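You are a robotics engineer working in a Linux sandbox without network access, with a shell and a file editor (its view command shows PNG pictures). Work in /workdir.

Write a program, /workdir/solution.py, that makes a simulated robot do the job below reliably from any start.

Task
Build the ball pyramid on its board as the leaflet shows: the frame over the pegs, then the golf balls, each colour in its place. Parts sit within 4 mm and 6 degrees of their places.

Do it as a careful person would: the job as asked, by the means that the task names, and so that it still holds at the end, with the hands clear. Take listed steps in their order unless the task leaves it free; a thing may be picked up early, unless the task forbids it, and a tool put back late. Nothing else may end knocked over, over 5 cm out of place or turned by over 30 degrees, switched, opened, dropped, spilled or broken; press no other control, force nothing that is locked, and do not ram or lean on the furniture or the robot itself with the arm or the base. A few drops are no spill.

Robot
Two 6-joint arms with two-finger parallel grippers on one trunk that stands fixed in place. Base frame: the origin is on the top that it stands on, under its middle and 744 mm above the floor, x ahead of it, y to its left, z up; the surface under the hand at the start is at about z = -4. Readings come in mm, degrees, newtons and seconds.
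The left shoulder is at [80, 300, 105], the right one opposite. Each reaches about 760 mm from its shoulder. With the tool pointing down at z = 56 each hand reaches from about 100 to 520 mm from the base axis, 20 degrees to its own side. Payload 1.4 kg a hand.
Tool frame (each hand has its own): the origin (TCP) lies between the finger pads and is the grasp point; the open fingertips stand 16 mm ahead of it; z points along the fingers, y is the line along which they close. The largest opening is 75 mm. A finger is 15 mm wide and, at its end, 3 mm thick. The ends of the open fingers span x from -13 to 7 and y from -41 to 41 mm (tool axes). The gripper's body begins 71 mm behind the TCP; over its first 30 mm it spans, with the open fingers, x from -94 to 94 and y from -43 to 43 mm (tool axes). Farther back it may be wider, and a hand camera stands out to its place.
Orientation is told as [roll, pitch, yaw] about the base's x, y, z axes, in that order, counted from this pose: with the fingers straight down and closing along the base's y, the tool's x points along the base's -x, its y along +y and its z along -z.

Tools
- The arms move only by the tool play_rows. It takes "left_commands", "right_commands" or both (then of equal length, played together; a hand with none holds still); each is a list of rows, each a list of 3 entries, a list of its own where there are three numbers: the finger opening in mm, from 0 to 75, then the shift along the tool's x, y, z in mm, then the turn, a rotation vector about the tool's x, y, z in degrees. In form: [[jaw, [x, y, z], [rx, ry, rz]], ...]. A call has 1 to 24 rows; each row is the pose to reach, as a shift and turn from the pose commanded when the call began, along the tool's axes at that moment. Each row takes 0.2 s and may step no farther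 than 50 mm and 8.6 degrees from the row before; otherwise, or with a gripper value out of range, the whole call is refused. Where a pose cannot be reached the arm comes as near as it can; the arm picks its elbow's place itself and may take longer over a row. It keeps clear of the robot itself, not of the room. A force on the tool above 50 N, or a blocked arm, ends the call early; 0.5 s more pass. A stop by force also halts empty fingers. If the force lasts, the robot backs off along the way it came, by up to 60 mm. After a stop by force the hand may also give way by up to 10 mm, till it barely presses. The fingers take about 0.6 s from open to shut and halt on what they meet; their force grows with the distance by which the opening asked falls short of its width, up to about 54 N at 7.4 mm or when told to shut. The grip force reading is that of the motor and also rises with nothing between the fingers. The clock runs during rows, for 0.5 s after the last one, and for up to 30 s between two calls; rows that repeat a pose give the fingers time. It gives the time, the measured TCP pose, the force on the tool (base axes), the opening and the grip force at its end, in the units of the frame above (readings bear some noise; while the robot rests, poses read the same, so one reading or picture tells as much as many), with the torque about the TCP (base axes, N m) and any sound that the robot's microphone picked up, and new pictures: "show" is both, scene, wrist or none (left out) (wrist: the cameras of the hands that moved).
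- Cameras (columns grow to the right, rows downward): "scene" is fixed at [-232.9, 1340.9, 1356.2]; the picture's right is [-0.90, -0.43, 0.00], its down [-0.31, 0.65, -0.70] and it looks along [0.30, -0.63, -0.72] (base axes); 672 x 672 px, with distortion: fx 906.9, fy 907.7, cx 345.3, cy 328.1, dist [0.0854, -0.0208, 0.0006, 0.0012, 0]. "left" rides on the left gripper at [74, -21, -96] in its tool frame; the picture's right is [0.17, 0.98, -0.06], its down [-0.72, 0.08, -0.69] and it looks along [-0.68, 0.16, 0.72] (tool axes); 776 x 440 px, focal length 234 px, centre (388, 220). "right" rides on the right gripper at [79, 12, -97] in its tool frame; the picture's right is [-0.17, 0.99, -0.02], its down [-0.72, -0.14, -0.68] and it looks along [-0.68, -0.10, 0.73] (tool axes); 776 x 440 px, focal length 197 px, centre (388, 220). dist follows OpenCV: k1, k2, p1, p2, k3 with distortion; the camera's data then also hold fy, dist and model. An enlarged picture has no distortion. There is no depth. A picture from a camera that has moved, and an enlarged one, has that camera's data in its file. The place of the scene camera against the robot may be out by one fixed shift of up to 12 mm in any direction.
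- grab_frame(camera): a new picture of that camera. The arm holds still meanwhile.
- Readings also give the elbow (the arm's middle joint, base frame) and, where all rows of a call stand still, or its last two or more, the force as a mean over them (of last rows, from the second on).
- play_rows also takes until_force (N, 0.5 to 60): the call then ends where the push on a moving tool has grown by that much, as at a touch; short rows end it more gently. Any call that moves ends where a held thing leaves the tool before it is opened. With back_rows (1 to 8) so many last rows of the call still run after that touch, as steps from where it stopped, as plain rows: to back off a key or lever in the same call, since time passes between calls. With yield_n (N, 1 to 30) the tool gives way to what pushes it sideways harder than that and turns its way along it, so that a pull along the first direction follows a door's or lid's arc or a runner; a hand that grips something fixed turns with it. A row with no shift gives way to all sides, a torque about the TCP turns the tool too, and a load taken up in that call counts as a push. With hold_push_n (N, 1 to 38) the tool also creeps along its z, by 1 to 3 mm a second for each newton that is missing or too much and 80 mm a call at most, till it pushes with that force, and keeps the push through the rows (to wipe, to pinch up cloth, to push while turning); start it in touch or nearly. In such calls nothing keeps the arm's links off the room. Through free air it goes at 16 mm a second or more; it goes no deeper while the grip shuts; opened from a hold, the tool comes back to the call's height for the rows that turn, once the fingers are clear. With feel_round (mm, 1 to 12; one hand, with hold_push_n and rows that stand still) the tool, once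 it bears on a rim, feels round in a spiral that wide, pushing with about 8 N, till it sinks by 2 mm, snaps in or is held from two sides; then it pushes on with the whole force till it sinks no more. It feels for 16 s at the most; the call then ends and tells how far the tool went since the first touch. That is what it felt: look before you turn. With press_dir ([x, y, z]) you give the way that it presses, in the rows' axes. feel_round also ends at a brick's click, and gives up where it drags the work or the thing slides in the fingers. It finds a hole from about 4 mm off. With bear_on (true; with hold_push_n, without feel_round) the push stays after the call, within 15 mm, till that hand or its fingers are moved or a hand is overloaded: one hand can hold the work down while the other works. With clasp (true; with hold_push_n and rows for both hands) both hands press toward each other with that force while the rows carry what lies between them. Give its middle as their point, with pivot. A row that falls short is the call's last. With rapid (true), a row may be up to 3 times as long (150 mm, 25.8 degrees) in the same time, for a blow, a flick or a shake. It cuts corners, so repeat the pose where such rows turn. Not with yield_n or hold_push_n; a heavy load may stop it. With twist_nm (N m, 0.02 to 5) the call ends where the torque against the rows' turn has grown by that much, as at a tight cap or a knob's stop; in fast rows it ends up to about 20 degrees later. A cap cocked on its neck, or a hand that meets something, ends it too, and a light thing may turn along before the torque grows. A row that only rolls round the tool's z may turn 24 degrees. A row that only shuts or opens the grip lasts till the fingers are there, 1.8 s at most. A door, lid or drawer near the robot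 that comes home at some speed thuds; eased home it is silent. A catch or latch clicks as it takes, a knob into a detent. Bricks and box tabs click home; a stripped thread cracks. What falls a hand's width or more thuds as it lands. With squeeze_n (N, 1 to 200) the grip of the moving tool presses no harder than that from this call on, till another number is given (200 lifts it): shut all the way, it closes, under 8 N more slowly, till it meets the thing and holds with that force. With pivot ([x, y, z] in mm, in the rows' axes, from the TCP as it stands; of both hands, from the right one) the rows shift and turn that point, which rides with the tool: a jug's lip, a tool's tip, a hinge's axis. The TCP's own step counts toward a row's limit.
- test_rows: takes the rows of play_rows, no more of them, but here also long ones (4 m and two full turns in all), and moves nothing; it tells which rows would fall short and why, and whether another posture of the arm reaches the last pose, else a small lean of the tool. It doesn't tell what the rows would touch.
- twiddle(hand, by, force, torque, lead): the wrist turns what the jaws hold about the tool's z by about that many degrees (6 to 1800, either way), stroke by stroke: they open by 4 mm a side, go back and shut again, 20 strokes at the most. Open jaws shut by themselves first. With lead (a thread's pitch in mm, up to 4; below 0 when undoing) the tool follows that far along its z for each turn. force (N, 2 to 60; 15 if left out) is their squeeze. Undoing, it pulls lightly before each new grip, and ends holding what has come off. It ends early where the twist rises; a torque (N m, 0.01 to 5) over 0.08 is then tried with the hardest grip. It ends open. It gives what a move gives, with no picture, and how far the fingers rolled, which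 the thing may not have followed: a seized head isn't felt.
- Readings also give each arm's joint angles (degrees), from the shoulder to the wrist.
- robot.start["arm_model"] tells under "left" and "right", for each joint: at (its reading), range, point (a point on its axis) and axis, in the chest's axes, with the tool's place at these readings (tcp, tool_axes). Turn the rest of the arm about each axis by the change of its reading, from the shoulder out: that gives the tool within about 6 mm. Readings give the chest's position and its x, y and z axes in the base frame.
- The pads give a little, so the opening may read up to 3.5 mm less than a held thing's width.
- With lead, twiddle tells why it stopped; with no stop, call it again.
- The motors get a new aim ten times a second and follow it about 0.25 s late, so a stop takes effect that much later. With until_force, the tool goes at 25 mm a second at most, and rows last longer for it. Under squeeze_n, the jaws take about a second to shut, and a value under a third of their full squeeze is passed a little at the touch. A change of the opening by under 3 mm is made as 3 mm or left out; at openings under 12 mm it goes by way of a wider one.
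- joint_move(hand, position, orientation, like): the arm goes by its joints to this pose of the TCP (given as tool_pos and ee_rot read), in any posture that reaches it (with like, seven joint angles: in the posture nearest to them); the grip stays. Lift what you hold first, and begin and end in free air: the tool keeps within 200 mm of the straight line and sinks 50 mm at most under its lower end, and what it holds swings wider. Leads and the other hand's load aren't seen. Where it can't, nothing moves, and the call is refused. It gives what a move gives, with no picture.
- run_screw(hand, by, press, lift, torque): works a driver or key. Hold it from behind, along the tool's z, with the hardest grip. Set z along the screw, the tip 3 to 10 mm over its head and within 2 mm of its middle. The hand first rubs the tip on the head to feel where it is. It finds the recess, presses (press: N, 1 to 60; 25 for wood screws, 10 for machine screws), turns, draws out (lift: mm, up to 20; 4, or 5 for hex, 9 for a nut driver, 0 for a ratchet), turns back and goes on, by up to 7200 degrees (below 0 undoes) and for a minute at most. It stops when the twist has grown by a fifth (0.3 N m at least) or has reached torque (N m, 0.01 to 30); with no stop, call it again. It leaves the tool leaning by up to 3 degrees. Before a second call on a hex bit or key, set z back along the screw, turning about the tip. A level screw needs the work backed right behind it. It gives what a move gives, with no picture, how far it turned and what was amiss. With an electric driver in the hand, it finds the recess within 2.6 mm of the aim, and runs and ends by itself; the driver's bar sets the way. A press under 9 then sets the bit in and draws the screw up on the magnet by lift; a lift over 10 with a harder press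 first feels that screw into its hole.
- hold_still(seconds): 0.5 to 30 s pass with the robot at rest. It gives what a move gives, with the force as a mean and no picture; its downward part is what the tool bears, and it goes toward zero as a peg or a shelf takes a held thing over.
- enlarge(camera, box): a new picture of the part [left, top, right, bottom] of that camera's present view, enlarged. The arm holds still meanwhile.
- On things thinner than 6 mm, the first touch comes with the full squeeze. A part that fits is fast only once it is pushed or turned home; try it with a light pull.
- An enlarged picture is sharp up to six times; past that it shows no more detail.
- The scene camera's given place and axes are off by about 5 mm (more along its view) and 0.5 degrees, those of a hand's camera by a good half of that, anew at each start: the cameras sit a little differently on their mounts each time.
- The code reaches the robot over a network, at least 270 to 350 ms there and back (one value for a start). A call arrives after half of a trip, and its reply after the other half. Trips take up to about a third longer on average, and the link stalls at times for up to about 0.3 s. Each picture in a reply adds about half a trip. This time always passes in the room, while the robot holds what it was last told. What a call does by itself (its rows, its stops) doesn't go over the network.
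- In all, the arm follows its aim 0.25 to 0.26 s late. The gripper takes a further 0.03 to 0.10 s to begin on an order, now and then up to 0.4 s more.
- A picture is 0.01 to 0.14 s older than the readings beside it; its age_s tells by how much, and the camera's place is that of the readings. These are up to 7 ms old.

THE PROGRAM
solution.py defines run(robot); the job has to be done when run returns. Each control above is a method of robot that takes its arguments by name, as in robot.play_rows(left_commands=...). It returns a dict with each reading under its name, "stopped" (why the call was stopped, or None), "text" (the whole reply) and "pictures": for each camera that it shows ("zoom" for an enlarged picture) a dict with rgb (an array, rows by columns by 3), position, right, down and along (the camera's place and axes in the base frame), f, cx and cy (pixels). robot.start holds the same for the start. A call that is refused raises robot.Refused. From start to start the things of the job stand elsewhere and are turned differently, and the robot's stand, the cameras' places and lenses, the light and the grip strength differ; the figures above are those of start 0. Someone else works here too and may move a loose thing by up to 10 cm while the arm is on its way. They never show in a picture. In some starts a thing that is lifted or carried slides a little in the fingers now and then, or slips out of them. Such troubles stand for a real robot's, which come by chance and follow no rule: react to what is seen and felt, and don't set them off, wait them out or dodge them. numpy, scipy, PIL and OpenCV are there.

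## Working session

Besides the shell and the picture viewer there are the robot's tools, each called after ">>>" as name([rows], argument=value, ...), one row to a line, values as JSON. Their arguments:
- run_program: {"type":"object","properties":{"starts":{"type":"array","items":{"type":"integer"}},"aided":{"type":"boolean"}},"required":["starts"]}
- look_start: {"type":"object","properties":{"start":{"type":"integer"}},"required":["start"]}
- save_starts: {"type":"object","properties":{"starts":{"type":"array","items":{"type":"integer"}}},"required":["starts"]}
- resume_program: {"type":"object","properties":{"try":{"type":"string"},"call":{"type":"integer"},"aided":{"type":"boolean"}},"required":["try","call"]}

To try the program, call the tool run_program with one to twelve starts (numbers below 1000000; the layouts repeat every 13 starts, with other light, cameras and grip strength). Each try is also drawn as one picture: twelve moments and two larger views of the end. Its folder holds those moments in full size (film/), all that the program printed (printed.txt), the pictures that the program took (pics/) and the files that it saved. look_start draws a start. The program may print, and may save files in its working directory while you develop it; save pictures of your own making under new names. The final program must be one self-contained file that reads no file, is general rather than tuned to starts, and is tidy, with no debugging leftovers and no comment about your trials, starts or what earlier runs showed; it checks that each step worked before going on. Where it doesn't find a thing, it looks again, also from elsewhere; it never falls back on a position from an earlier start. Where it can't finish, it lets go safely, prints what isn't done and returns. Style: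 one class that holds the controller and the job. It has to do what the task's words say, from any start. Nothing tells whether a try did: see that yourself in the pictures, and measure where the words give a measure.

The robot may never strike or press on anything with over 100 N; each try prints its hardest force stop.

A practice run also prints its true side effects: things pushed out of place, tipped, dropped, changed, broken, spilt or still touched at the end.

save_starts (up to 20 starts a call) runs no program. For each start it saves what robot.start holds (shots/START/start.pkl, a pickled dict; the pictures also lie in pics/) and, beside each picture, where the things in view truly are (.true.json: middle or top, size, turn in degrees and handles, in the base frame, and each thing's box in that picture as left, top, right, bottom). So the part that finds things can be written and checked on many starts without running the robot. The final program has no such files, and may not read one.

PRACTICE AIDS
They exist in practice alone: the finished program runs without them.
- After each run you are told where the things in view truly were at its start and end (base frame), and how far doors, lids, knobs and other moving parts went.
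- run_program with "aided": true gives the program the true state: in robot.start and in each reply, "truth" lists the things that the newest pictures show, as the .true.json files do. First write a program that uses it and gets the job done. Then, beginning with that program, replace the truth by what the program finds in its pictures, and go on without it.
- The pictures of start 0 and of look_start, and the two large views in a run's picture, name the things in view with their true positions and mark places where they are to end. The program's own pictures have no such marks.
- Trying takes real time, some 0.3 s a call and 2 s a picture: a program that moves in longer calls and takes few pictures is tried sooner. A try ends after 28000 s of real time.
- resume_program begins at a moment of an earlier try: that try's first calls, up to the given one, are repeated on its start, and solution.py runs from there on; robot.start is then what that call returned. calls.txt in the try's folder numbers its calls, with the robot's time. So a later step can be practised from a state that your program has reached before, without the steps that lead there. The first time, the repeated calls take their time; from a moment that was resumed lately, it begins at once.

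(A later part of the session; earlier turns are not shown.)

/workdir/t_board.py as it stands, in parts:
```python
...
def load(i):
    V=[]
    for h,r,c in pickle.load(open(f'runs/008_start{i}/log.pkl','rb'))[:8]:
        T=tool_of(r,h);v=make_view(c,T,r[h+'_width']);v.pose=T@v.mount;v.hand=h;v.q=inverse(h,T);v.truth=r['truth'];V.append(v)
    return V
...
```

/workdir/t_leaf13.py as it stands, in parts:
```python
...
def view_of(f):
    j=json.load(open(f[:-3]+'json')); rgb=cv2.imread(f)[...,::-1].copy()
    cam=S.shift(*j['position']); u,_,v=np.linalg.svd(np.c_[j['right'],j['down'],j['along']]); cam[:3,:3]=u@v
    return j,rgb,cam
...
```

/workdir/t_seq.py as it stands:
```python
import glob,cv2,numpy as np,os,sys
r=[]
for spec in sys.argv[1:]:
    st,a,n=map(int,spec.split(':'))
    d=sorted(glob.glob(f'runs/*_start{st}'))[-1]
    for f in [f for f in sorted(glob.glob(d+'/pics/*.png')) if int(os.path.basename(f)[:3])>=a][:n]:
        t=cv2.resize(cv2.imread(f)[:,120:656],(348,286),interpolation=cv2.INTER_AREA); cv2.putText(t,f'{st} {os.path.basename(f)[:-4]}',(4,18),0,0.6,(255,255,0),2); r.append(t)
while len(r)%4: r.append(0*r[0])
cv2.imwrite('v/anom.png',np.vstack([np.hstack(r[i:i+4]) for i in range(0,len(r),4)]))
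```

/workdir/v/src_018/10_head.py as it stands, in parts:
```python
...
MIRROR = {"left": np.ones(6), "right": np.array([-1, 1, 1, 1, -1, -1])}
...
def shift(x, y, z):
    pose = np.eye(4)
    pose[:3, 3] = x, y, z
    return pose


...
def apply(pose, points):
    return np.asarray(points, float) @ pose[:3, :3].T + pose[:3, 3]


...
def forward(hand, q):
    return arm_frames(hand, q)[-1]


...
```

View /workdir/v/anom.png

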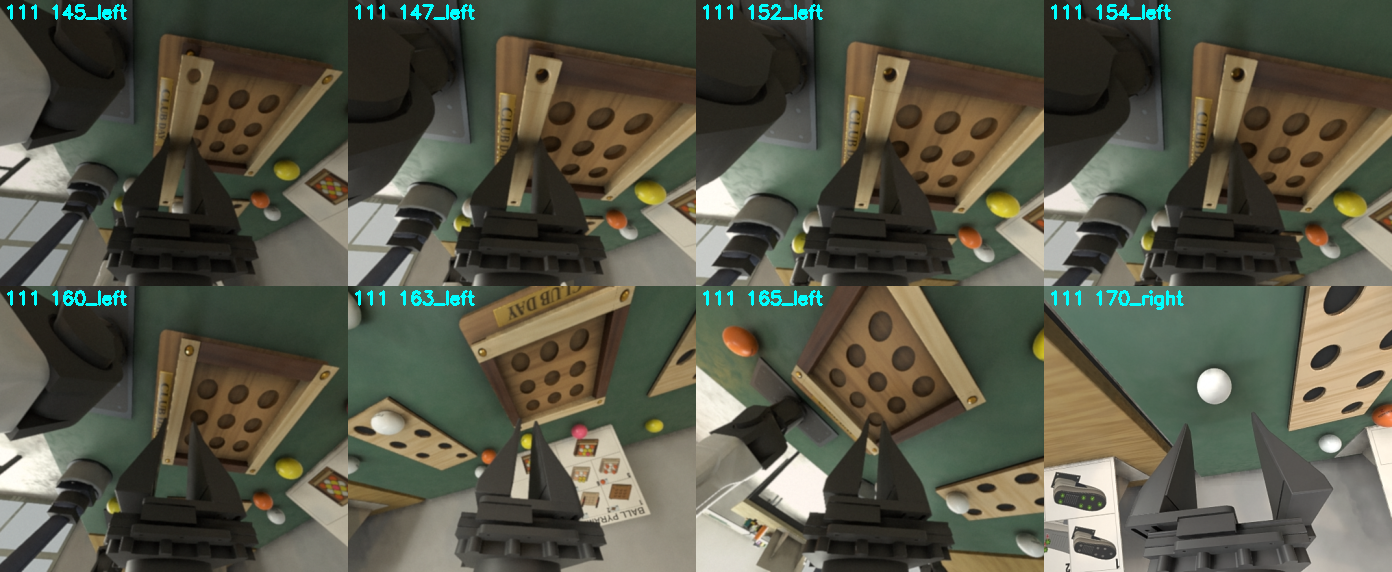

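>>> run_program(starts=[2041,3377,5120,7703,12345,48213,90417,250001,777123])

```text
start 2041: the program ran to its end; ended at 1169 s after 433 calls; force stops 0; side effects: none; picture: runs/021_start2041/film.png
truly, at the start (base frame, mm): pyramid board middle [297.0, 189.0, 16.0], turned 169.0 degrees; dark rail middle [469.0, 142.0, 4.0], turned -84.0 degrees; light rail middle [345.0, 0.0, 4.0], turned 1.0 degrees; dark rail middle [311.0, -52.0, 4.0], turned 170.0 degrees; light rail middle [292.0, 371.0, 4.0], turned 160.0 degrees; orange golf ball middle [566.0, 547.0, 17.0], turned -34.0 degrees; white golf ball middle [179.0, -296.0, 17.0], turned -164.0 degrees; orange golf ball middle [494.0, 323.0, 17.0], turned 51.0 degrees; white golf ball middle [250.0, -288.0, 17.0], turned -90.0 degrees; white golf ball middle [368.0, 518.0, 22.0], turned 167.0 degrees; white golf ball middle [260.0, -199.0, 22.0], turned -177.0 degrees; orange golf ball middle [227.0, 660.0, 17.0], turned 69.0 degrees; white golf ball middle [268.0, -124.0, 22.0], turned -33.0 degrees; orange golf ball middle [520.0, -112.0, 17.0], turned 112.0 degrees; yellow golf ball middle [500.0, 639.0, 17.0], turned -20.0 degrees; yellow golf ball middle [133.0, -62.0, 17.0], turned 30.0 degrees
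truly, at the end (base frame, mm): pyramid board middle [296.0, 189.0, 16.0], turned 169.0 degrees; dark rail middle [206.0, 195.0, 25.0], turned 79.0 degrees; light rail middle [278.0, 96.0, 30.0], turned -11.0 degrees; dark rail middle [383.0, 161.0, 25.0], turned 79.0 degrees; light rail middle [310.0, 260.0, 26.0], turned 169.0 degrees; white golf ball middle [294.0, 178.0, 33.0], turned -65.0 degrees; orange golf ball middle [258.0, 232.0, 33.0], turned 84.0 degrees; white golf ball middle [249.0, 187.0, 33.0], turned 127.0 degrees; orange golf ball middle [348.0, 214.0, 33.0], turned 43.0 degrees; white golf ball middle [303.0, 223.0, 33.0], turned -9.0 degrees; orange golf ball middle [241.0, 142.0, 33.0], turned -122.0 degrees; yellow golf ball middle [321.0, 196.0, 60.0], turned -34.0 degrees; yellow golf ball middle [276.0, 205.0, 60.0], turned 100.0 degrees; yellow golf ball middle [267.0, 160.0, 60.0], turned 63.0 degrees; pink golf ball middle [294.0, 178.0, 88.0], turned -150.0 degrees; ball holder middle [326.0, 492.0, 1.0], turned -108.0 degrees
The pyramid is built.

start 3377: the program ran to its end; ended at 972 s after 363 calls; force stops 0; side effects: none; picture: runs/021_start3377/film.png
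truly, at the start (base frame, mm): pyramid board middle [275.0, 206.0, 17.0], turned -83.0 degrees; dark rail middle [326.0, 44.0, 5.0], turned -23.0 degrees; light rail middle [273.0, 357.0, 5.0], turned -8.0 degrees; dark rail middle [281.0, 402.0, 5.0], turned -10.0 degrees; light rail middle [313.0, -35.0, 5.0], turned -11.0 degrees; orange golf ball middle [330.0, 653.0, 18.0], turned 153.0 degrees; white golf ball middle [92.0, -11.0, 18.0], turned -139.0 degrees; orange golf ball middle [470.0, 384.0, 18.0], turned 156.0 degrees; white golf ball middle [494.0, -263.0, 18.0], turned 97.0 degrees; white golf ball middle [485.0, 265.0, 18.0], turned -157.0 degrees; white golf ball middle [527.0, -68.0, 18.0], turned -9.0 degrees; orange golf ball middle [511.0, 655.0, 18.0], turned 149.0 degrees; white golf ball middle [543.0, -133.0, 18.0], turned -76.0 degrees; orange golf ball middle [296.0, -246.0, 18.0], turned -161.0 degrees; yellow golf ball middle [39.0, -126.0, 18.0], turned 15.0 degrees; yellow golf ball middle [563.0, 463.0, 18.0], turned 69.0 degrees
truly, at the end (base frame, mm): pyramid board middle [275.0, 206.0, 17.0], turned -83.0 degrees; dark rail middle [295.0, 123.0, 26.0], turned 7.0 degrees; light rail middle [363.0, 216.0, 26.0], turned 97.0 degrees; dark rail middle [275.0, 292.0, 26.0], turned 7.0 degrees; light rail middle [207.0, 198.0, 26.0], turned -83.0 degrees; orange golf ball middle [237.0, 245.0, 33.0], turned 149.0 degrees; white golf ball middle [328.0, 212.0, 33.0], turned -96.0 degrees; orange golf ball middle [247.0, 159.0, 33.0], turned 101.0 degrees; white golf ball middle [285.0, 207.0, 33.0], turned 150.0 degrees; white golf ball middle [242.0, 202.0, 33.0], turned -145.0 degrees; white golf ball middle [290.0, 164.0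, 33.0], turned 117.0 degrees; orange golf ball middle [333.0, 169.0, 33.0], turned 76.0 degrees; orange golf ball middle [323.0, 255.0, 33.0], turned -20.0 degrees; yellow golf ball middle [304.0, 231.0, 59.0], turned 96.0 degrees; yellow golf ball middle [309.0, 188.0, 59.0], turned 28.0 degrees; yellow golf ball middle [261.0, 226.0, 59.0], turned -29.0 degrees
The pyramid is built.

start 5120: the program ran to its end; ended at 1070 s after 379 calls; force stops 0; side effects: none; picture: runs/021_start5120/film.png
truly, at the start (base frame, mm): pyramid board middle [342.0, -273.0, 16.0], turned -90.0 degrees; dark rail middle [327.0, -95.0, 4.0], turned 12.0 degrees; light rail middle [367.0, -419.0, 4.0], turned 9.0 degrees; dark rail middle [323.0, -21.0, 4.0], turned 7.0 degrees; light rail middle [361.0, -463.0, 4.0], turned 7.0 degrees; orange golf ball middle [254.0, 252.0, 16.0], turned 49.0 degrees; white golf ball middle [512.0, -241.0, 16.0], turned 115.0 degrees; orange golf ball middle [266.0, 186.0, 16.0], turned -90.0 degrees; white golf ball middle [162.0, -453.0, 16.0], turned 94.0 degrees; white golf ball middle [178.0, -89.0, 16.0], turned -169.0 degrees; white golf ball middle [98.0, -447.0, 16.0], turned 66.0 degrees; orange golf ball middle [501.0, -16.0, 16.0], turned -173.0 degrees; white golf ball middle [332.0, -613.0, 21.0], turned -96.0 degrees; orange golf ball middle [528.0, -349.0, 16.0], turned 149.0 degrees; yellow golf ball middle [609.0, 56.0, 16.0], turned 12.0 degrees; yellow golf ball middle [654.0, -633.0, 16.0], turned -119.0 degrees
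truly, at the end (base frame, mm): pyramid board middle [342.0, -273.0, 16.0], turned -90.0 degrees; dark rail middle [351.0, -189.0, 24.0], turned 0.0 degrees; light rail middle [274.0, -274.0, 24.0], turned 90.0 degrees; dark rail middle [353.0, -358.0, 24.0], turned 0.0 degrees; light rail middle [430.0, -273.0, 24.0], turned 90.0 degrees; orange golf ball middle [395.0, -230.0, 31.0], turned 16.0 degrees; white golf ball middle [352.0, -316.0, 31.0], turned 43.0 degrees; orange golf ball middle [395.0, -316.0, 31.0], turned 164.0 degrees; white golf ball middle [309.0, -273.0, 31.0], turned -176.0 degrees; white golf ball middle [352.0, -230.0, 31.0], turned -157.0 degrees; white golf ball middle [395.0, -273.0, 31.0], turned -180.0 degrees; orange golf ball middle [309.0, -316.0, 31.0], turned 111.0 degrees; white golf ball middle [352.0, -273.0, 31.0], turned -44.0 degrees; orange golf ball middle [309.0, -231.0, 31.0], turned -159.0 degrees; yellow golf ball middle [330.0, -252.0, 57.0], turned -59.0 degrees; yellow golf ball middle [331.0, -295.0, 57.0], turned -71.0 degrees
The pyramid is built.

start 7703: the program ran to its end; ended at 930 s after 362 calls; force stops 0; side effects: none; picture: runs/021_start7703/film.png
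truly, at the start (base frame, mm): pyramid board middle [255.0, 229.0, 16.0], turned -88.0 degrees; dark rail middle [343.0, 383.0, 3.0], turned -13.0 degrees; light rail middle [270.0, 82.0, 3.0], turned -3.0 degrees; dark rail middle [285.0, 445.0, 3.0], turned -3.0 degrees; light rail middle [260.0, 11.0, 3.0], turned -4.0 degrees; orange golf ball middle [116.0, 429.0, 17.0], turned -5.0 degrees; white golf ball middle [323.0, -300.0, 17.0], turned 134.0 degrees; orange golf ball middle [380.0, 697.0, 17.0], turned 152.0 degrees; white golf ball middle [555.0, -56.0, 17.0], turned -167.0 degrees; white golf ball middle [116.0, 651.0, 17.0], turned -24.0 degrees; white golf ball middle [246.0, -90.0, 22.0], turned -95.0 degrees; orange golf ball middle [207.0, 678.0, 17.0], turned 12.0 degrees; white golf ball middle [99.0, 3.0, 17.0], turned 27.0 degrees; orange golf ball middle [468.0, 13.0, 17.0], turned -38.0 degrees; yellow golf ball middle [573.0, 572.0, 17.0], turned -163.0 degrees; yellow golf ball middle [65.0, -105.0, 17.0], turned 155.0 degrees
truly, at the end (base frame, mm): pyramid board middle [255.0, 229.0, 16.0], turned -88.0 degrees; dark rail middle [262.0, 324.0, 26.0], turned 2.0 degrees; light rail middle [353.0, 233.0, 26.0], turned -88.0 degrees; dark rail middle [269.0, 135.0, 26.0], turned 2.0 degrees; light rail middle [179.0, 226.0, 26.0], turned -88.0 degrees; orange golf ball middle [220.0, 179.0, 34.0], turned 117.0 degrees; white golf ball middle [266.0, 229.0, 34.0], turned -152.0 degrees; orange golf ball middle [316.0, 183.0, 34.0], turned 112.0 degrees; white golf ball middle [268.0, 181.0, 34.0], turned -126.0 degrees; white golf ball middle [314.0, 231.0, 34.0], turned -126.0 degrees; white golf ball middle [218.0, 227.0, 34.0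], turned -44.0 degrees; orange golf ball middle [312.0, 279.0, 34.0], turned -17.0 degrees; white golf ball middle [264.0, 277.0, 34.0], turned 142.0 degrees; orange golf ball middle [216.0, 275.0, 34.0], turned 40.0 degrees; yellow golf ball middle [241.0, 252.0, 63.0], turned 172.0 degrees; yellow golf ball middle [289.0, 254.0, 63.0], turned -105.0 degrees
The pyramid is built.

start 12345: the program ran to its end; ended at 1014 s after 375 calls; force stops 0; side effects: none; picture: runs/021_start12345/film.png
truly, at the start (base frame, mm): pyramid board middle [282.0, -275.0, 11.0], turned -99.0 degrees; dark rail middle [295.0, -101.0, -2.0], turned -16.0 degrees; light rail middle [184.0, -430.0, -2.0], turned 171.0 degrees; dark rail middle [129.0, 135.0, -2.0], turned 75.0 degrees; light rail middle [314.0, -489.0, -2.0], turned -4.0 degrees; orange golf ball middle [411.0, 162.0, 12.0], turned -8.0 degrees; white golf ball middle [321.0, -569.0, 17.0], turned -171.0 degrees; orange golf ball middle [43.0, -105.0, 12.0], turned 175.0 degrees; white golf ball middle [292.0, -741.0, 12.0], turned 9.0 degrees; white golf ball middle [313.0, 174.0, 12.0], turned 155.0 degrees; white golf ball middle [137.0, -508.0, 12.0], turned 172.0 degrees; orange golf ball middle [306.0, -37.0, 12.0], turned -42.0 degrees; white golf ball middle [518.0, -671.0, 12.0], turned -147.0 degrees; orange golf ball middle [448.0, -320.0, 12.0], turned 11.0 degrees; yellow golf ball middle [477.0, -83.0, 12.0], turned 109.0 degrees; yellow golf ball middle [35.0, -505.0, 12.0], turned -157.0 degrees
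truly, at the end (base frame, mm): pyramid board middle [282.0, -275.0, 11.0], turned -99.0 degrees; dark rail middle [279.0, -367.0, 20.0], turned -9.0 degrees; light rail middle [210.0, -265.0, 20.0], turned -99.0 degrees; light rail middle [375.0, -289.0, 20.0], turned 81.0 degrees; white golf ball middle [300.0, -231.0, 28.0], turned -71.0 degrees; orange golf ball middle [332.0, -329.0, 28.0], turned 67.0 degrees; white golf ball middle [293.0, -277.0, 28.0], turned 44.0 degrees; white golf ball middle [286.0, -322.0, 28.0], turned 167.0 degrees; white golf ball middle [339.0, -283.0, 28.0], turned -105.0 degrees; orange golf ball middle [254.0, -224.0, 28.0], turned 141.0 degrees; yellow golf ball middle [267.0, -296.0, 55.0], turned -35.0 degrees; yellow golf ball middle [319.0, -257.0, 55.0], turned 83.0 degrees; ball holder middle [353.0, -606.0, -4.0], turned -89.0 degrees
The pyramid is built.

start 48213: the program ran to its end; ended at 990 s after 369 calls; force stops 0; side effects: none; picture: runs/021_start48213/film.png
truly, at the start (base frame, mm): pyramid board middle [236.0, -200.0, 17.0], turned -88.0 degrees; dark rail middle [233.0, -56.0, 4.0], turned -6.0 degrees; light rail middle [248.0, -373.0, 4.0], turned 4.0 degrees; dark rail middle [227.0, -2.0, 4.0], turned -9.0 degrees; light rail middle [290.0, -417.0, 4.0], turned 2.0 degrees; orange golf ball middle [68.0, 138.0, 17.0], turned 50.0 degrees; white golf ball middle [425.0, -266.0, 17.0], turned 153.0 degrees; orange golf ball middle [241.0, 298.0, 17.0], turned -104.0 degrees; white golf ball middle [549.0, -447.0, 17.0], turned -1.0 degrees; white golf ball middle [-1.0, -185.0, 17.0], turned 55.0 degrees; white golf ball middle [100.0, -533.0, 17.0], turned -91.0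 degrees; orange golf ball middle [528.0, 142.0, 17.0], turned -125.0 degrees; white golf ball middle [431.0, -399.0, 17.0], turned -80.0 degrees; orange golf ball middle [339.0, -649.0, 17.0], turned -62.0 degrees; yellow golf ball middle [391.0, -4.0, 17.0], turned -51.0 degrees; yellow golf ball middle [209.0, -669.0, 17.0], turned 20.0 degrees
truly, at the end (base frame, mm): pyramid board middle [236.0, -200.0, 17.0], turned -88.0 degrees; dark rail middle [250.0, -288.0, 26.0], turned -178.0 degrees; light rail middle [164.0, -202.0, 26.0], turned 92.0 degrees; dark rail middle [243.0, -110.0, 26.0], turned -178.0 degrees; light rail middle [329.0, -196.0, 26.0], turned 92.0 degrees; orange golf ball middle [200.0, -155.0, 33.0], turned 80.0 degrees; orange golf ball middle [290.0, -152.0, 33.0], turned -166.0 degrees; white golf ball middle [247.0, -199.0, 33.0], turned 95.0 degrees; white golf ball middle [245.0, -154.0, 33.0], turned -61.0 degrees; white golf ball middle [292.0, -198.0, 33.0], turned -1.0 degrees; orange golf ball middle [203.0, -246.0, 33.0], turned 165.0 degrees; white golf ball middle [201.0, -201.0, 33.0], turned -45.0 degrees; orange golf ball middle [294.0, -243.0, 33.0], turned -49.0 degrees; yellow golf ball middle [270.0, -221.0, 60.0], turned -81.0 degrees; yellow golf ball middle [225.0, -223.0, 60.0], turned 82.0 degrees; yellow golf ball middle [269.0, -176.0, 60.0], turned 75.0 degrees
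The pyramid is built.

start 90417: the program ran to its end; ended at 1025 s after 376 calls; force stops 0; side effects: none; picture: runs/021_start90417/film.png
truly, at the start (base frame, mm): pyramid board middle [298.0, 186.0, 12.0], turned -94.0 degrees; dark rail middle [348.0, 336.0, 0.0], turned -9.0 degrees; light rail middle [192.0, 49.0, 0.0], turned -3.0 degrees; dark rail middle [284.0, 441.0, 0.0], turned -4.0 degrees; light rail middle [301.0, -13.0, 0.0], turned -4.0 degrees; orange golf ball middle [473.0, 338.0, 13.0], turned 32.0 degrees; white golf ball middle [134.0, -38.0, 13.0], turned -19.0 degrees; orange golf ball middle [179.0, 376.0, 13.0], turned 8.0 degrees; white golf ball middle [26.0, 153.0, 13.0], turned -29.0 degrees; white golf ball middle [555.0, 582.0, 13.0], turned -3.0 degrees; white golf ball middle [246.0, -262.0, 13.0], turned 145.0 degrees; orange golf ball middle [332.0, 696.0, 13.0], turned 152.0 degrees; white golf ball middle [325.0, -143.0, 18.0], turned -80.0 degrees; orange golf ball middle [420.0, -265.0, 13.0], turned 3.0 degrees; yellow golf ball middle [151.0, 491.0, 13.0], turned 139.0 degrees; yellow golf ball middle [518.0, -105.0, 13.0], turned 57.0 degrees
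truly, at the end (base frame, mm): pyramid board middle [298.0, 186.0, 12.0], turned -94.0 degrees; dark rail middle [302.0, 99.0, 21.0], turned -4.0 degrees; light rail middle [388.0, 180.0, 21.0], turned 86.0 degrees; dark rail middle [314.0, 271.0, 21.0], turned -4.0 degrees; light rail middle [229.0, 190.0, 21.0], turned 86.0 degrees; orange golf ball middle [267.0, 232.0, 28.0], turned 59.0 degrees; white golf ball middle [311.0, 229.0, 28.0], turned -29.0 degrees; orange golf ball middle [355.0, 226.0, 28.0], turned -32.0 degrees; white golf ball middle [352.0, 182.0, 28.0], turned 92.0 degrees; white golf ball middle [305.0, 142.0, 28.0], turned -133.0 degrees; orange golf ball middle [349.0, 139.0, 28.0], turned 37.0 degrees; white golf ball middle [264.0, 188.0, 28.0], turned -52.0 degrees; orange golf ball middle [261.0, 145.0, 28.0], turned -56.0 degrees; yellow golf ball middle [331.0, 206.0, 54.0], turned 39.0 degrees; yellow golf ball middle [285.0, 165.0, 54.0], turned 117.0 degrees; yellow golf ball middle [328.0, 162.0, 54.0], turned -152.0 degrees
The pyramid is built.

start 250001: the program ran to its end; ended at 992 s after 375 calls; force stops 0; side effects: none; picture: runs/021_start250001/film.png
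truly, at the start (base frame, mm): pyramid board middle [342.0, -273.0, 16.0], turned -90.0 degrees; dark rail middle [327.0, -95.0, 4.0], turned 12.0 degrees; light rail middle [367.0, -419.0, 4.0], turned 9.0 degrees; dark rail middle [323.0, -21.0, 4.0], turned 7.0 degrees; light rail middle [361.0, -463.0, 4.0], turned 7.0 degrees; orange golf ball middle [254.0, 252.0, 16.0], turned 49.0 degrees; white golf ball middle [512.0, -241.0, 16.0], turned 115.0 degrees; orange golf ball middle [266.0, 186.0, 16.0], turned -90.0 degrees; white golf ball middle [178.0, -89.0, 16.0], turned -169.0 degrees; white golf ball middle [98.0, -447.0, 16.0], turned 66.0 degrees; orange golf ball middle [501.0, -16.0, 16.0], turned -173.0 degrees; white golf ball middle [331.0, -614.0, 21.0], turned -96.0 degrees; orange golf ball middle [528.0, -349.0, 16.0], turned 149.0 degrees; yellow golf ball middle [609.0, 56.0, 16.0], turned 12.0 degrees; yellow golf ball middle [654.0, -633.0, 16.0], turned -119.0 degrees; yellow golf ball middle [397.0, 207.0, 16.0], turned -78.0 degrees
truly, at the end (base frame, mm): pyramid board middle [342.0, -273.0, 16.0], turned -90.0 degrees; dark rail middle [351.0, -189.0, 24.0], turned 0.0 degrees; light rail middle [274.0, -273.0, 24.0], turned 90.0 degrees; dark rail middle [352.0, -358.0, 24.0], turned 0.0 degrees; light rail middle [430.0, -273.0, 24.0], turned 90.0 degrees; orange golf ball middle [395.0, -230.0, 31.0], turned 18.0 degrees; white golf ball middle [352.0, -316.0, 31.0], turned 47.0 degrees; orange golf ball middle [395.0, -316.0, 31.0], turned 145.0 degrees; white golf ball middle [309.0, -273.0, 31.0], turned -173.0 degrees; white golf ball middle [352.0, -230.0, 31.0], turned -153.0 degrees; white golf ball middle [395.0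, -273.0, 31.0], turned -176.0 degrees; orange golf ball middle [309.0, -316.0, 31.0], turned 101.0 degrees; white golf ball middle [352.0, -273.0, 31.0], turned -49.0 degrees; orange golf ball middle [309.0, -231.0, 31.0], turned -155.0 degrees; yellow golf ball middle [330.0, -252.0, 57.0], turned -57.0 degrees; yellow golf ball middle [331.0, -295.0, 57.0], turned -74.0 degrees
The pyramid is built.

start 777123: the program ran to its end; ended at 1012 s after 377 calls; force stops 0; side effects: none; picture: runs/021_start777123/film.png
truly, at the start (base frame, mm): pyramid board middle [236.0, -200.0, 17.0], turned -88.0 degrees; dark rail middle [233.0, -56.0, 4.0], turned -6.0 degrees; light rail middle [248.0, -373.0, 4.0], turned 4.0 degrees; dark rail middle [227.0, -2.0, 4.0], turned -9.0 degrees; light rail middle [290.0, -417.0, 4.0], turned 2.0 degrees; orange golf ball middle [68.0, 138.0, 17.0], turned 50.0 degrees; white golf ball middle [425.0, -266.0, 17.0], turned 153.0 degrees; white golf ball middle [549.0, -447.0, 17.0], turned -1.0 degrees; white golf ball middle [-1.0, -185.0, 17.0], turned 55.0 degrees; white golf ball middle [100.0, -533.0, 17.0], turned -91.0 degrees; orange golf ball middle [528.0, 142.0, 17.0], turned -125.0 degrees; white golf ball middle [431.0, -399.0, 17.0], turned -80.0 degrees; orange golf ball middle [339.0, -649.0, 17.0], turned -62.0 degrees; yellow golf ball middle [391.0, -4.0, 17.0], turned -51.0 degrees; yellow golf ball middle [209.0, -669.0, 17.0], turned 20.0 degrees; yellow golf ball middle [102.0, -19.0, 17.0], turned 82.0 degrees
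truly, at the end (base frame, mm): pyramid board middle [236.0, -200.0, 17.0], turned -88.0 degrees; dark rail middle [249.0, -289.0, 26.0], turned -178.0 degrees; light rail middle [164.0, -202.0, 26.0], turned 92.0 degrees; dark rail middle [243.0, -110.0, 26.0], turned -178.0 degrees; light rail middle [329.0, -197.0, 26.0], turned 92.0 degrees; orange golf ball middle [200.0, -155.0, 33.0], turned 81.0 degrees; white golf ball middle [248.0, -245.0, 33.0], turned 82.0 degrees; orange golf ball middle [290.0, -152.0, 33.0], turned -157.0 degrees; white golf ball middle [246.0, -199.0, 33.0], turned 88.0 degrees; white golf ball middle [245.0, -154.0, 33.0], turned -53.0 degrees; white golf ball middle [292.0, -198.0, 33.0], turned -1.0 degrees; orange golf ball middle [203.0, -246.0, 33.0], turned 160.0 degrees; white golf ball middle [201.0, -201.0, 33.0], turned -44.0 degrees; orange golf ball middle [293.0, -243.0, 33.0], turned -48.0 degrees; yellow golf ball middle [270.0, -221.0, 60.0], turned -75.0 degrees; yellow golf ball middle [225.0, -223.0, 60.0], turned 82.0 degrees
The pyramid is built.
```

```bash
cd /workdir; cat > t_trace.py <<'EOF'
from t_leaf13 import *
import sys, re
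BO={104:(297,189),105:(345,-126),106:(298,186),107:(280,253),108:(294,-269),109:(257,302),110:(303,-251),111:(255,229),112:(282,-275),113:(236,-200),114:(275,206),115:(342,-273),116:(263,290)}
def mount(d,hand):
    f=sorted(glob.glob(f'{d}/pics/*_{hand}.png'))[3]
    j,rgb,cam=view_of(f)
    return inv(S.forward(hand,S.MIRROR[hand]*(S.SURVEY-12*S.SWING)))@cam
if __name__=='__main__':
  for d in sorted(glob.glob(sys.argv[1])):
    st=int(d.split('start')[1])
    M={h:mount(d,h) for h in S.SIDE}; out=[]; b=np.array(BO[104+st%13])
    for f in [f for f in sorted(glob.glob(d+'/pics/*.png')) if 'scene' not in f][24:]:
        j=json.load(open(f[:-3]+'json')); hand=f.split('_')[-1][:-4]
        cam=S.shift(*j['position']); cam[:3,:3]=np.c_[j['right'],j['down'],j['along']]
        T=cam@inv(M[hand]); p=T[:3,3]; ahead=S.apply(T,[0,0,40])
        on=norm(ahead[:2]-b)<125
        z=p[2]
        c=('V' if z>175 else 'B') if on else ('r' if z<70 else 'h' if z<128 else 'V')
        out.append((int(os.path.basename(f)[:3]),c))
    s=''.join(c for _,c in out)
    toks=[(m.start(),m.group()) for m in re.finditer(r'hrB+|hrhh(?=h)|V+|.',s)]
    print(st,' '.join(('P%d'%(len(t)-2)+('@%d'%out[i][0] if len(t)>6 else '') if t.startswith('hrB') else 'relay@%d'%out[i][0] if t=='hrhh' else t if t=='VV' else f'{t}@{out[i][0]}') for i,t in toks))
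EOF
python3 t_trace.py 'runs/021_*'; ls runs/021_start2041/pics | grep png | sed -n 26,80p | tr '\n' ' '
```

```text
12345 P3 P5@96 P3 h@141 r@144 h@146 P5@148 P3 P4 P3 P3 P3 P3 P3 P3 P3 P3 P3 P3 P3 P3 VV
2041 P3 P3 V@115 B@118 P6@120 h@152 r@154 h@159 VV B@167 h@170 r@172 h@177 h@185 V@188 P6@190 V@219 P3 P5@241 P3 P3 P3 P3 P3 P3 P3 P3 P3 P3 P3 h@460 r@462 V@467 B@472 B@476 VV
250001 P3 P3 VV P3 P3 VV P3 P4 P4 P3 P3 P3 P3 P3 P3 P4 P3 P3 P3 h@400 r@402 V@408 B@412 B@416 VV
3377 P3 P4 V@113 P3 P7@134 V@166 P3 P3 P3 P3 P3 P3 P3 P3 P3 P3 P3 P3 P3 h@390 r@392 V@397 B@399 B@404 VV
48213 P3 P3 VV P3 P3 VV P3 P3 P3 P3 P3 P3 P3 P3 P3 P3 P3 P3 P3 P3 VV
5120 P3 P3 VV P3 h@142 r@145 h@149 V@152 P4 V@176 P3 P4 P3 P3 P3 P3 P3 P3 P3 P3 P3 P3 P3 P3 VV
7703 P3 P4 V@115 P3 P3 VV P3 P3 P3 h@223 h@225 B@230 B@232 B@237 P3 P3 P3 P3 P3 P3 P3 P3 P3 h@388 r@390 V@395 B@397 VVV@401
777123 P3 P5@100 P3 P4 V@166 P3 P3 P3 P3 P3 P3 P3 P3 P3 P3 P4 P3 P3 P3 VV
90417 P3 P4 V@115 P4 P4 V@164 P3 P3 P3 V@218 P3 P3 P3 P3 P3 P3 P3 P3 P3 P3 P3 VV
072_left.png 074_left.png 080_left.png 082_left.png 089_left.png 093_left.png 095_left.png 102_left.png 106_left.png 113_left.png 115_left.png 118_left.png 120_left.png 122_left.png 128_left.png 130_left.png 136_left.png 139_left.png 143_left.png 150_left.png 152_left.png 154_left.png 159_left.png 161_left.png 165_left.png 167_left.png 170_left.png 172_left.png 177_left.png 185_left.png 188_left.png 190_left.png 192_left.png 197_left.png 200_left.png 205_left.png 207_left.png 214_left.png 216_left.png 219_left.png 223_right.png 225_right.png 230_right.png 234_right.png 239_right.png 241_right.png 243_right.png 248_right.png 250_right.png 255_right.png 259_right.png 263_right.png 266_left.png 269_left.png 274_left.png 
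```

```bash
cd /workdir && python3 t_seq.py 2041:128:26
```

```text
(no output)
```

View /workdir/v/anom.png

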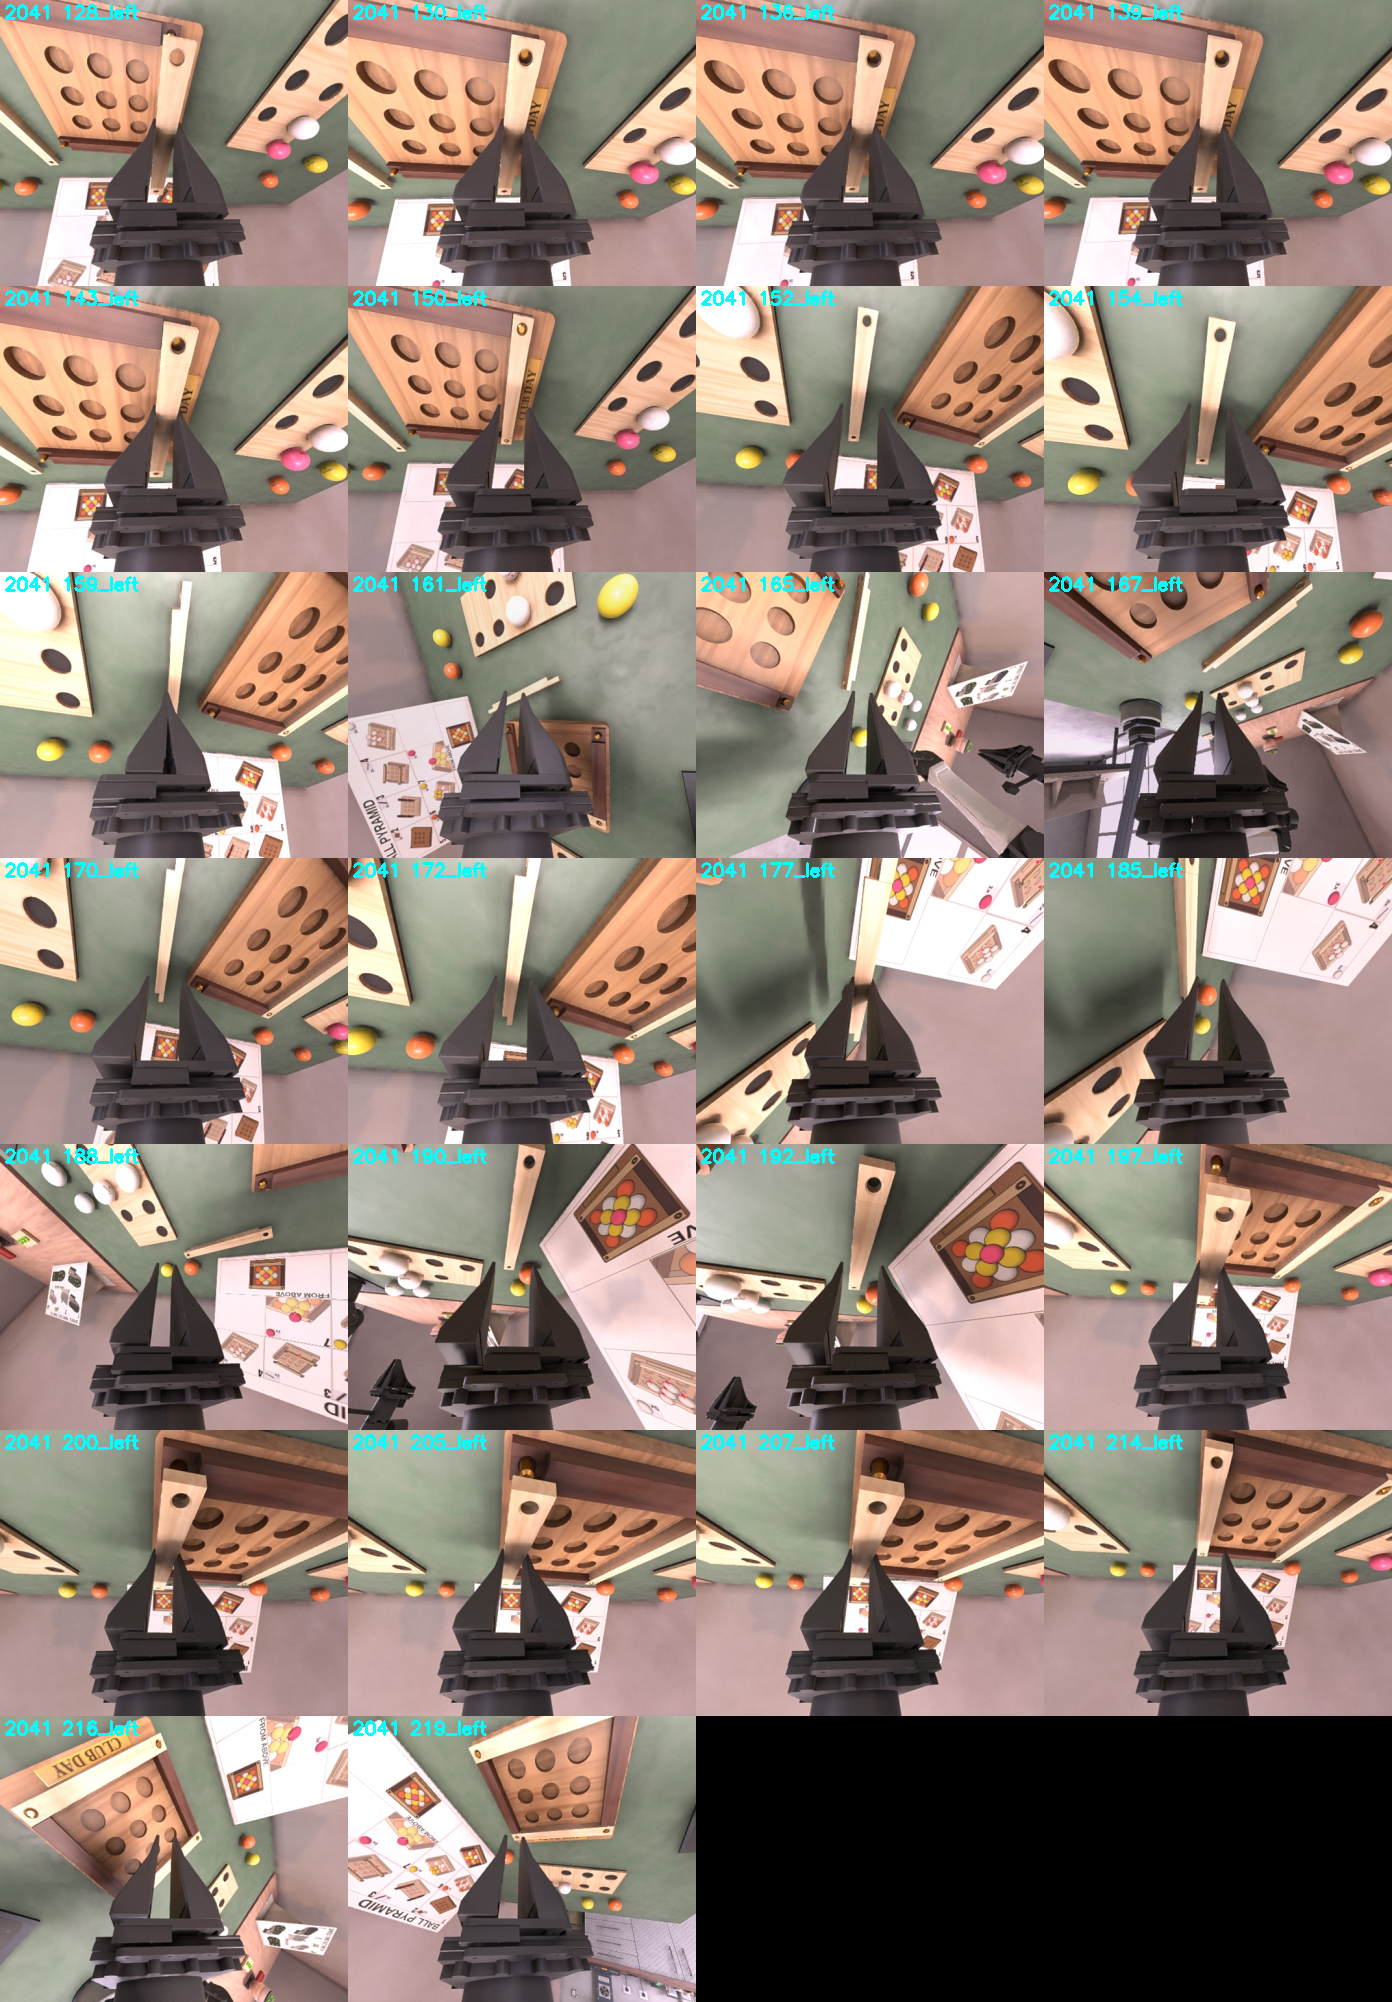

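```bash
cd /workdir && python3 - <<'EOF'
import cv2,numpy as np,glob
d='runs/021_start2041/pics/'
fs=['214_left','216_left','219_left','230_right','239_right']+[sorted(glob.glob(d+'*.png'))[-1].split('/')[-1][:-4]]
r=[]
for f in fs:
    t=cv2.imread(d+f+'.png'); cv2.putText(t,f,(4,18),0,0.6,(255,255,0),2); r.append(t)
cv2.imwrite('v/a.png',np.vstack([np.hstack(r[i:i+2]) for i in range(0,6,2)]))
EOF
cat t_lib.py dev.py x3.py; cat t_seat.py
```

```text
import glob
open('v/all.py','w').write(''.join(open(f).read() for f in sorted(glob.glob('src/*.py'))))
exec(compile(''.join(open(f).read() for f in sorted(glob.glob('src/*.py'))),'v/all.py','exec'))
def note(*a): pass
def truth_off(t): return None
def truth_tilt(t): return None
import collections
LOG=Record(last=collections.defaultdict(int))
import pickle,time,sys,json
np.set_printoptions(precision=2,suppress=True,linewidth=200)
SC=[0.999,0.98,0.954,0.961,1.077,1.029,0.949,1.045,1.007,0.989,0.94,0.931,0.984]
def truth(i):
    T={}
    for k in (i%13,i%13+13):
      for f in glob.glob(f'shots/{k}/pics/*.true.json'):
        for t in json.load(open(f))['things']: T[(t['name'],tuple(t['centre']))]=t
    return list(T.values())
def _view_of(b,arm,c):
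    shot=make_shot(c,arm);shot.robot=b.robot_solids(arm)+arm_solids(arm.hand,arm.q)[:3];shot.load=[]
    return make_view(shot,arm.faults)
PyramidBuilder.view_of=_view_of
def load8(i):
    b=PyramidBuilder(Record(start=pickle.load(open(f'shots/{i}/start.pkl','rb'))));V=[]
    for h,r,c in pickle.load(open(f'runs/008_start{i}/log.pkl','rb'))[:8]:
        b.take_readings(r);V.append(b.view_of(b.arms[h],c))
    return b,V
def load8c(i):
    b,V=load8(i);b.scale,b.table,P,F=pickle.load(open('v/cal8.pkl','rb'))[i];b.board=b.thing('board',P)
    for h in F:b.arms[h].faults=F[h]
    for v in V:v.pose=true_camera(v,F[v.hand])
    return b,V
def truth_things(i,b):
    T=truth(i);tb=[t for t in T if 'board' in t['name']][0];s=SC[i%13]
    B=shift(*tb['centre'][:2],tb['foot_top_z'][0]+20*s)@turn(0,0,tb['yaw'])@shift(0,11*s,0);W=b.board.pose@inv(B)
    return [Record(kind=t['name'].split()[0],pose=W@shift(*t['centre'])@turn(0,0,t['yaw'] or 0)) for t in T if 'board' not in t['name']]
def draw(b,v,things,zoom=1,text=None):
    im=np.uint8(np.clip(cv2.cvtColor(v.lab,cv2.COLOR_Lab2BGR)*255,0,255));im=cv2.resize(im,None,fx=zoom,fy=zoom,interpolation=cv2.INTER_CUBIC)
    for t in things:
        E=outline(t,v.pose[:3,3])[:,:3];ok=b.in_sight(v,E,things)
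        for p in (project(v,E[ok])+.5)*zoom: cv2.circle(im,(int(p[0]),int(p[1])),0 if zoom<2 else 1,(255,255,0) if t.kind!='white' else (0,0,255),-1)
        if hasattr(t,'label'): p=project(v,t.pose[:3,3])*zoom;cv2.putText(im,t.label,(int(p[0])+8,int(p[1])),0,.4,(0,255,255),1)
    if text: cv2.putText(im,text,(4,14),0,.5,(0,255,255),1)
    return im
def sheet(ims,cols,name='v/a.png'):
    ims=list(ims)+[ims[0]*0]*(-len(ims)%cols);cv2.imwrite(name,np.vstack([np.hstack(ims[i:i+cols]) for i in range(0,len(ims),cols)]))
def load_log(d):
    L=pickle.load(open(d+'/log.pkl','rb'));P={k:sorted(glob.glob(f'{d}/pics/*_{k}.png'),key=lambda f:int(f.split('/')[-1].split('_')[0])) for k in ('left','right','scene','zoom')}
    for _,_,r in L:
        for k,p in r['pictures'].items(): p['file']=P[k].pop(0) if P[k] else None
    return L
def with_pics(d,n,r):
    r=dict(r);r['pictures']={k:dict(p,rgb=cv2.imread(p['file'])[:,:,::-1].copy()) for k,p in r['pictures'].items()};return r
def load_run(d,upto=9999):
    L=load_log(d);b=PyramidBuilder(Record(start=with_pics(d,0,L[0][2])));V=[]
    for n,(name,kw,r) in enumerate(L[:upto]):
        if n and r['pictures']:
            b.take_readings(r)
            for h,c in with_pics(d,n,r)['pictures'].items():
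                v=b.view_of(b.arms[h],c);v.n=n;V.append(v)
    return b,V
def load9(i):
    b,V=load_run(f'runs/009_start{i}');b.scale,b.table,P,F,_=pickle.load(open('v/cal9.pkl','rb'))[i];b.board=b.thing('board',P)
    for h in F:b.arms[h].faults=F[h]
    for v in V:v.pose=true_camera(v,F[v.hand])
    return b,V
def angles(b,arm,tool):
    z=turn(0,0,-b.bearing(arm,tool[:3,3]))@tool
    return '%3.0f %3.0f %4.0f'%(np.degrees(np.arcsin(z[0,2])),np.degrees(np.arcsin(z[1,2])),b.posture(arm,tool)[5])
def pic(d,n,box=None,zoom=1):
    L=load_log(d);im=cv2.imread(list(L[n][2]['pictures'].values())[0]['file'])
    if box: im=im[box[1]:box[3],box[0]:box[2]]
    im=cv2.resize(im,None,fx=zoom,fy=zoom,interpolation=cv2.INTER_CUBIC);cv2.putText(im,f'{d[5:]} {n}',(4,14),0,.5,(0,255,255),1);return im
class Replay:
    """Feeds a logged run back to the program; raises StopIteration at call `upto`."""
    class Refused(Exception): pass
    def __init__(s,d,upto=9999):
        s.d=d;s.L=load_log(d);s.start=with_pics(d,0,s.L[0][2]);s.n=0;s.upto=upto
    def play_rows(s,**kw):
        s.n+=1
        if s.n>s.upto or s.n>=len(s.L): raise StopIteration
        return with_pics(s.d,s.n,s.L[s.n][2])
class Views:
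    """Lazy views of a logged run, by call number."""
    def __init__(s,d):
        s.d=d;s.L=load_log(d);s.b=b=PyramidBuilder(Record(start=with_pics(d,0,s.L[0][2])));s.shots={}
        for n,(name,kw,r) in enumerate(s.L):
            if n:
                b.take_readings(r)
                for h,c in r['pictures'].items():
                    if c['file'] and h in b.arms:
                        arm=b.arms[h];shot=make_shot(dict(c,rgb=None),arm);shot.file=c['file'];shot.n=n
                        shot.robot=b.robot_solids(arm)+arm_solids(arm.hand,arm.q)[:3];shot.load=[];s.shots[n]=shot
        s.calls=sorted(s.shots)
    def shot(s,n):
        return Record(**{**vars(s.shots[n]),'rgb':cv2.imread(s.shots[n].file)[:,:,::-1].copy()})
    def __getitem__(s,n):
        shot=s.shot(n);return make_view(shot,s.b.arms[shot.hand].faults)
    def truth(s,n,name=''):
        return [t for t in s.L[n][2].get('truth') or [] if name in t['name']]
def load_cal(d):
    """Builder calibrated as in the run (cached), and all views by call number."""
    import os
    V=Views(d);b=V.b;f=d+'/cal.pkl'
    if not os.path.exists(f):
        b.board=b.thing('board',np.eye(4));F=list(filter(None,(b.search_board(V[n]) for n in V.calls[:20])))
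        b.board=max(F,key=lambda x:(x.support-.8)*x.shown)
        for x in F:
            if norm(twist(inv(b.board.pose)@x.pose)*[5,5,5,1,1,1])<120:b.note_board(x)
        b.calibrate();pickle.dump((b.scale,b.table,b.board.pose,{h:a.faults for h,a in b.arms.items()}),open(f,'wb'))
    b.scale,b.table,P,F=pickle.load(open(f,'rb'));b.board=b.thing('board',P)
    for h in F:b.arms[h].faults=F[h]
    return b,V
def plain_view(b,d,n,width=14):
    """A view from a run without a log; b is calibrated from another run of the same start."""
    f=glob.glob('%s/pics/%03d_*.png'%(d,n))[0];h=f.split('_')[-1][:-4];c=json.load(open(f[:-4]+'.json'));arm=b.arms[h]
    c['rgb']=cv2.imread(f)[:,:,::-1].copy();C=shift(*c['position']);u,_,w=np.linalg.svd(np.c_[c['right'],c['down'],c['along']]);C[:3,:3]=u@w
    arm.q=inverse(h,C@inv(arm.lens.mount));arm.width=width;o=b.partner(arm);o.q=MIRROR[o.hand]*PARKED
    v=b.view_of(arm,c);v.n=n;v.robot=b.robot_solids(arm)+thinned(arm_solids(arm.hand,arm.q)[1:3],18);return v


import pickle, time, traceback
np.set_printoptions(precision=2, suppress=True, linewidth=200)
class Logger:
    def __init__(s, robot):
        s.r = robot; s.start = robot.start; s.Refused = robot.Refused; s.log = [('start', {}, s.strip(robot.start))]; s.last = robot.start
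    def strip(s, r):
        r = dict(r); r['pictures'] = {k: {a: b for a, b in p.items() if a != 'rgb'} for k, p in (r.get('pictures') or {}).items()}; return r
    def __getattr__(s, name):
        def call(**kw):
            r = getattr(s.r, name)(**kw); s.log.append((name, kw, s.strip(r))); s.last = r; return r
        return call
LOG = None
def note(*a):
    with open('notes.txt', 'a') as f: print('[%d %.0fs]' % (len(LOG.log) - 1, LOG.last.get('time', 0)), *a, file=f)
def run(robot):
    global LOG
    LOG = Logger(robot)
    try:
        main(LOG)
    except Exception:
        print(traceback.format_exc()[-900:]); note(traceback.format_exc())
    finally:
        pickle.dump(LOG.log, open('log.pkl', 'wb'))
def truth_off(t):
    T = [np.array(x['centre']) - t.pose[:3, 3] for x in LOG.last.get('truth') or [] if t.kind in x['name']]
    return min(T, key=norm).round(1) if T else None
_learn = PyramidBuilder.learn_scene
def _learn_and_save(b):
    ok = _learn(b)
    if ok: pickle.dump((b.scale, b.table, b.board.pose, {h: a.faults for h, a in b.arms.items()}), open('cal.pkl', 'wb'))
    return ok
PyramidBuilder.learn_scene = _learn_and_save
def truth_tilt(kind):
    return [(x['centre'], x['tilt']) for x in LOG.last.get('truth') or [] if kind in x['name'] and 'rail' in x['name']]
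def main(robot):
    global PATIENCE
    PATIENCE = 8
    b = PyramidBuilder(robot)
    b.build()
    b.finish()
    note('END', [(t.kind, t.pose[:3, 3].round()) for t in b.loose])
import re,glob,sys
import numpy as np
rows=[]
for d in sorted(glob.glob(sys.argv[1])):
    try: L=open(d+'/notes.txt').read().split('\n')
    except Exception: continue
    kind=eng=None
    for l in L:
        num=lambda s:[float(x) for x in re.findall(r'-?\d+\.?\d*(?:e-?\d+)?',s)]
        if 'STEP (' in l: kind=re.search(r"'(\w+)'",l)[1]
        if ' off ' in l: off=num(l.split('off')[1])
        if 'glide' in l: gl=num(l.split('glide')[1])
        if 'engaged' in l: eng=num(l.split('engaged')[1])[0];row=[d[5:8]+'/'+d.split('start')[1],l.split()[0][1:],kind,eng,None,None,np.add(off[:2],gl[:2]).round(1).tolist(),np.add(off[3:5],gl[:2]).round(1).tolist()];rows.append(row)
        if ' seat ' in l and eng is not None: row[4]=num(l.split('seat')[1])[5]
        if 'placed' in l and eng is not None: row[5]=num(l.split('truth')[1]);eng=None
for k in ('dark','light'):
    R=sorted([r for r in rows if r[2]==k],key=lambda r:r[3]);print(k,len(R),[r[3] for r in R])
    for r in R:
        if r[3]>6.5 or (r[4] or 0)>4: print('  ',*r)
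```

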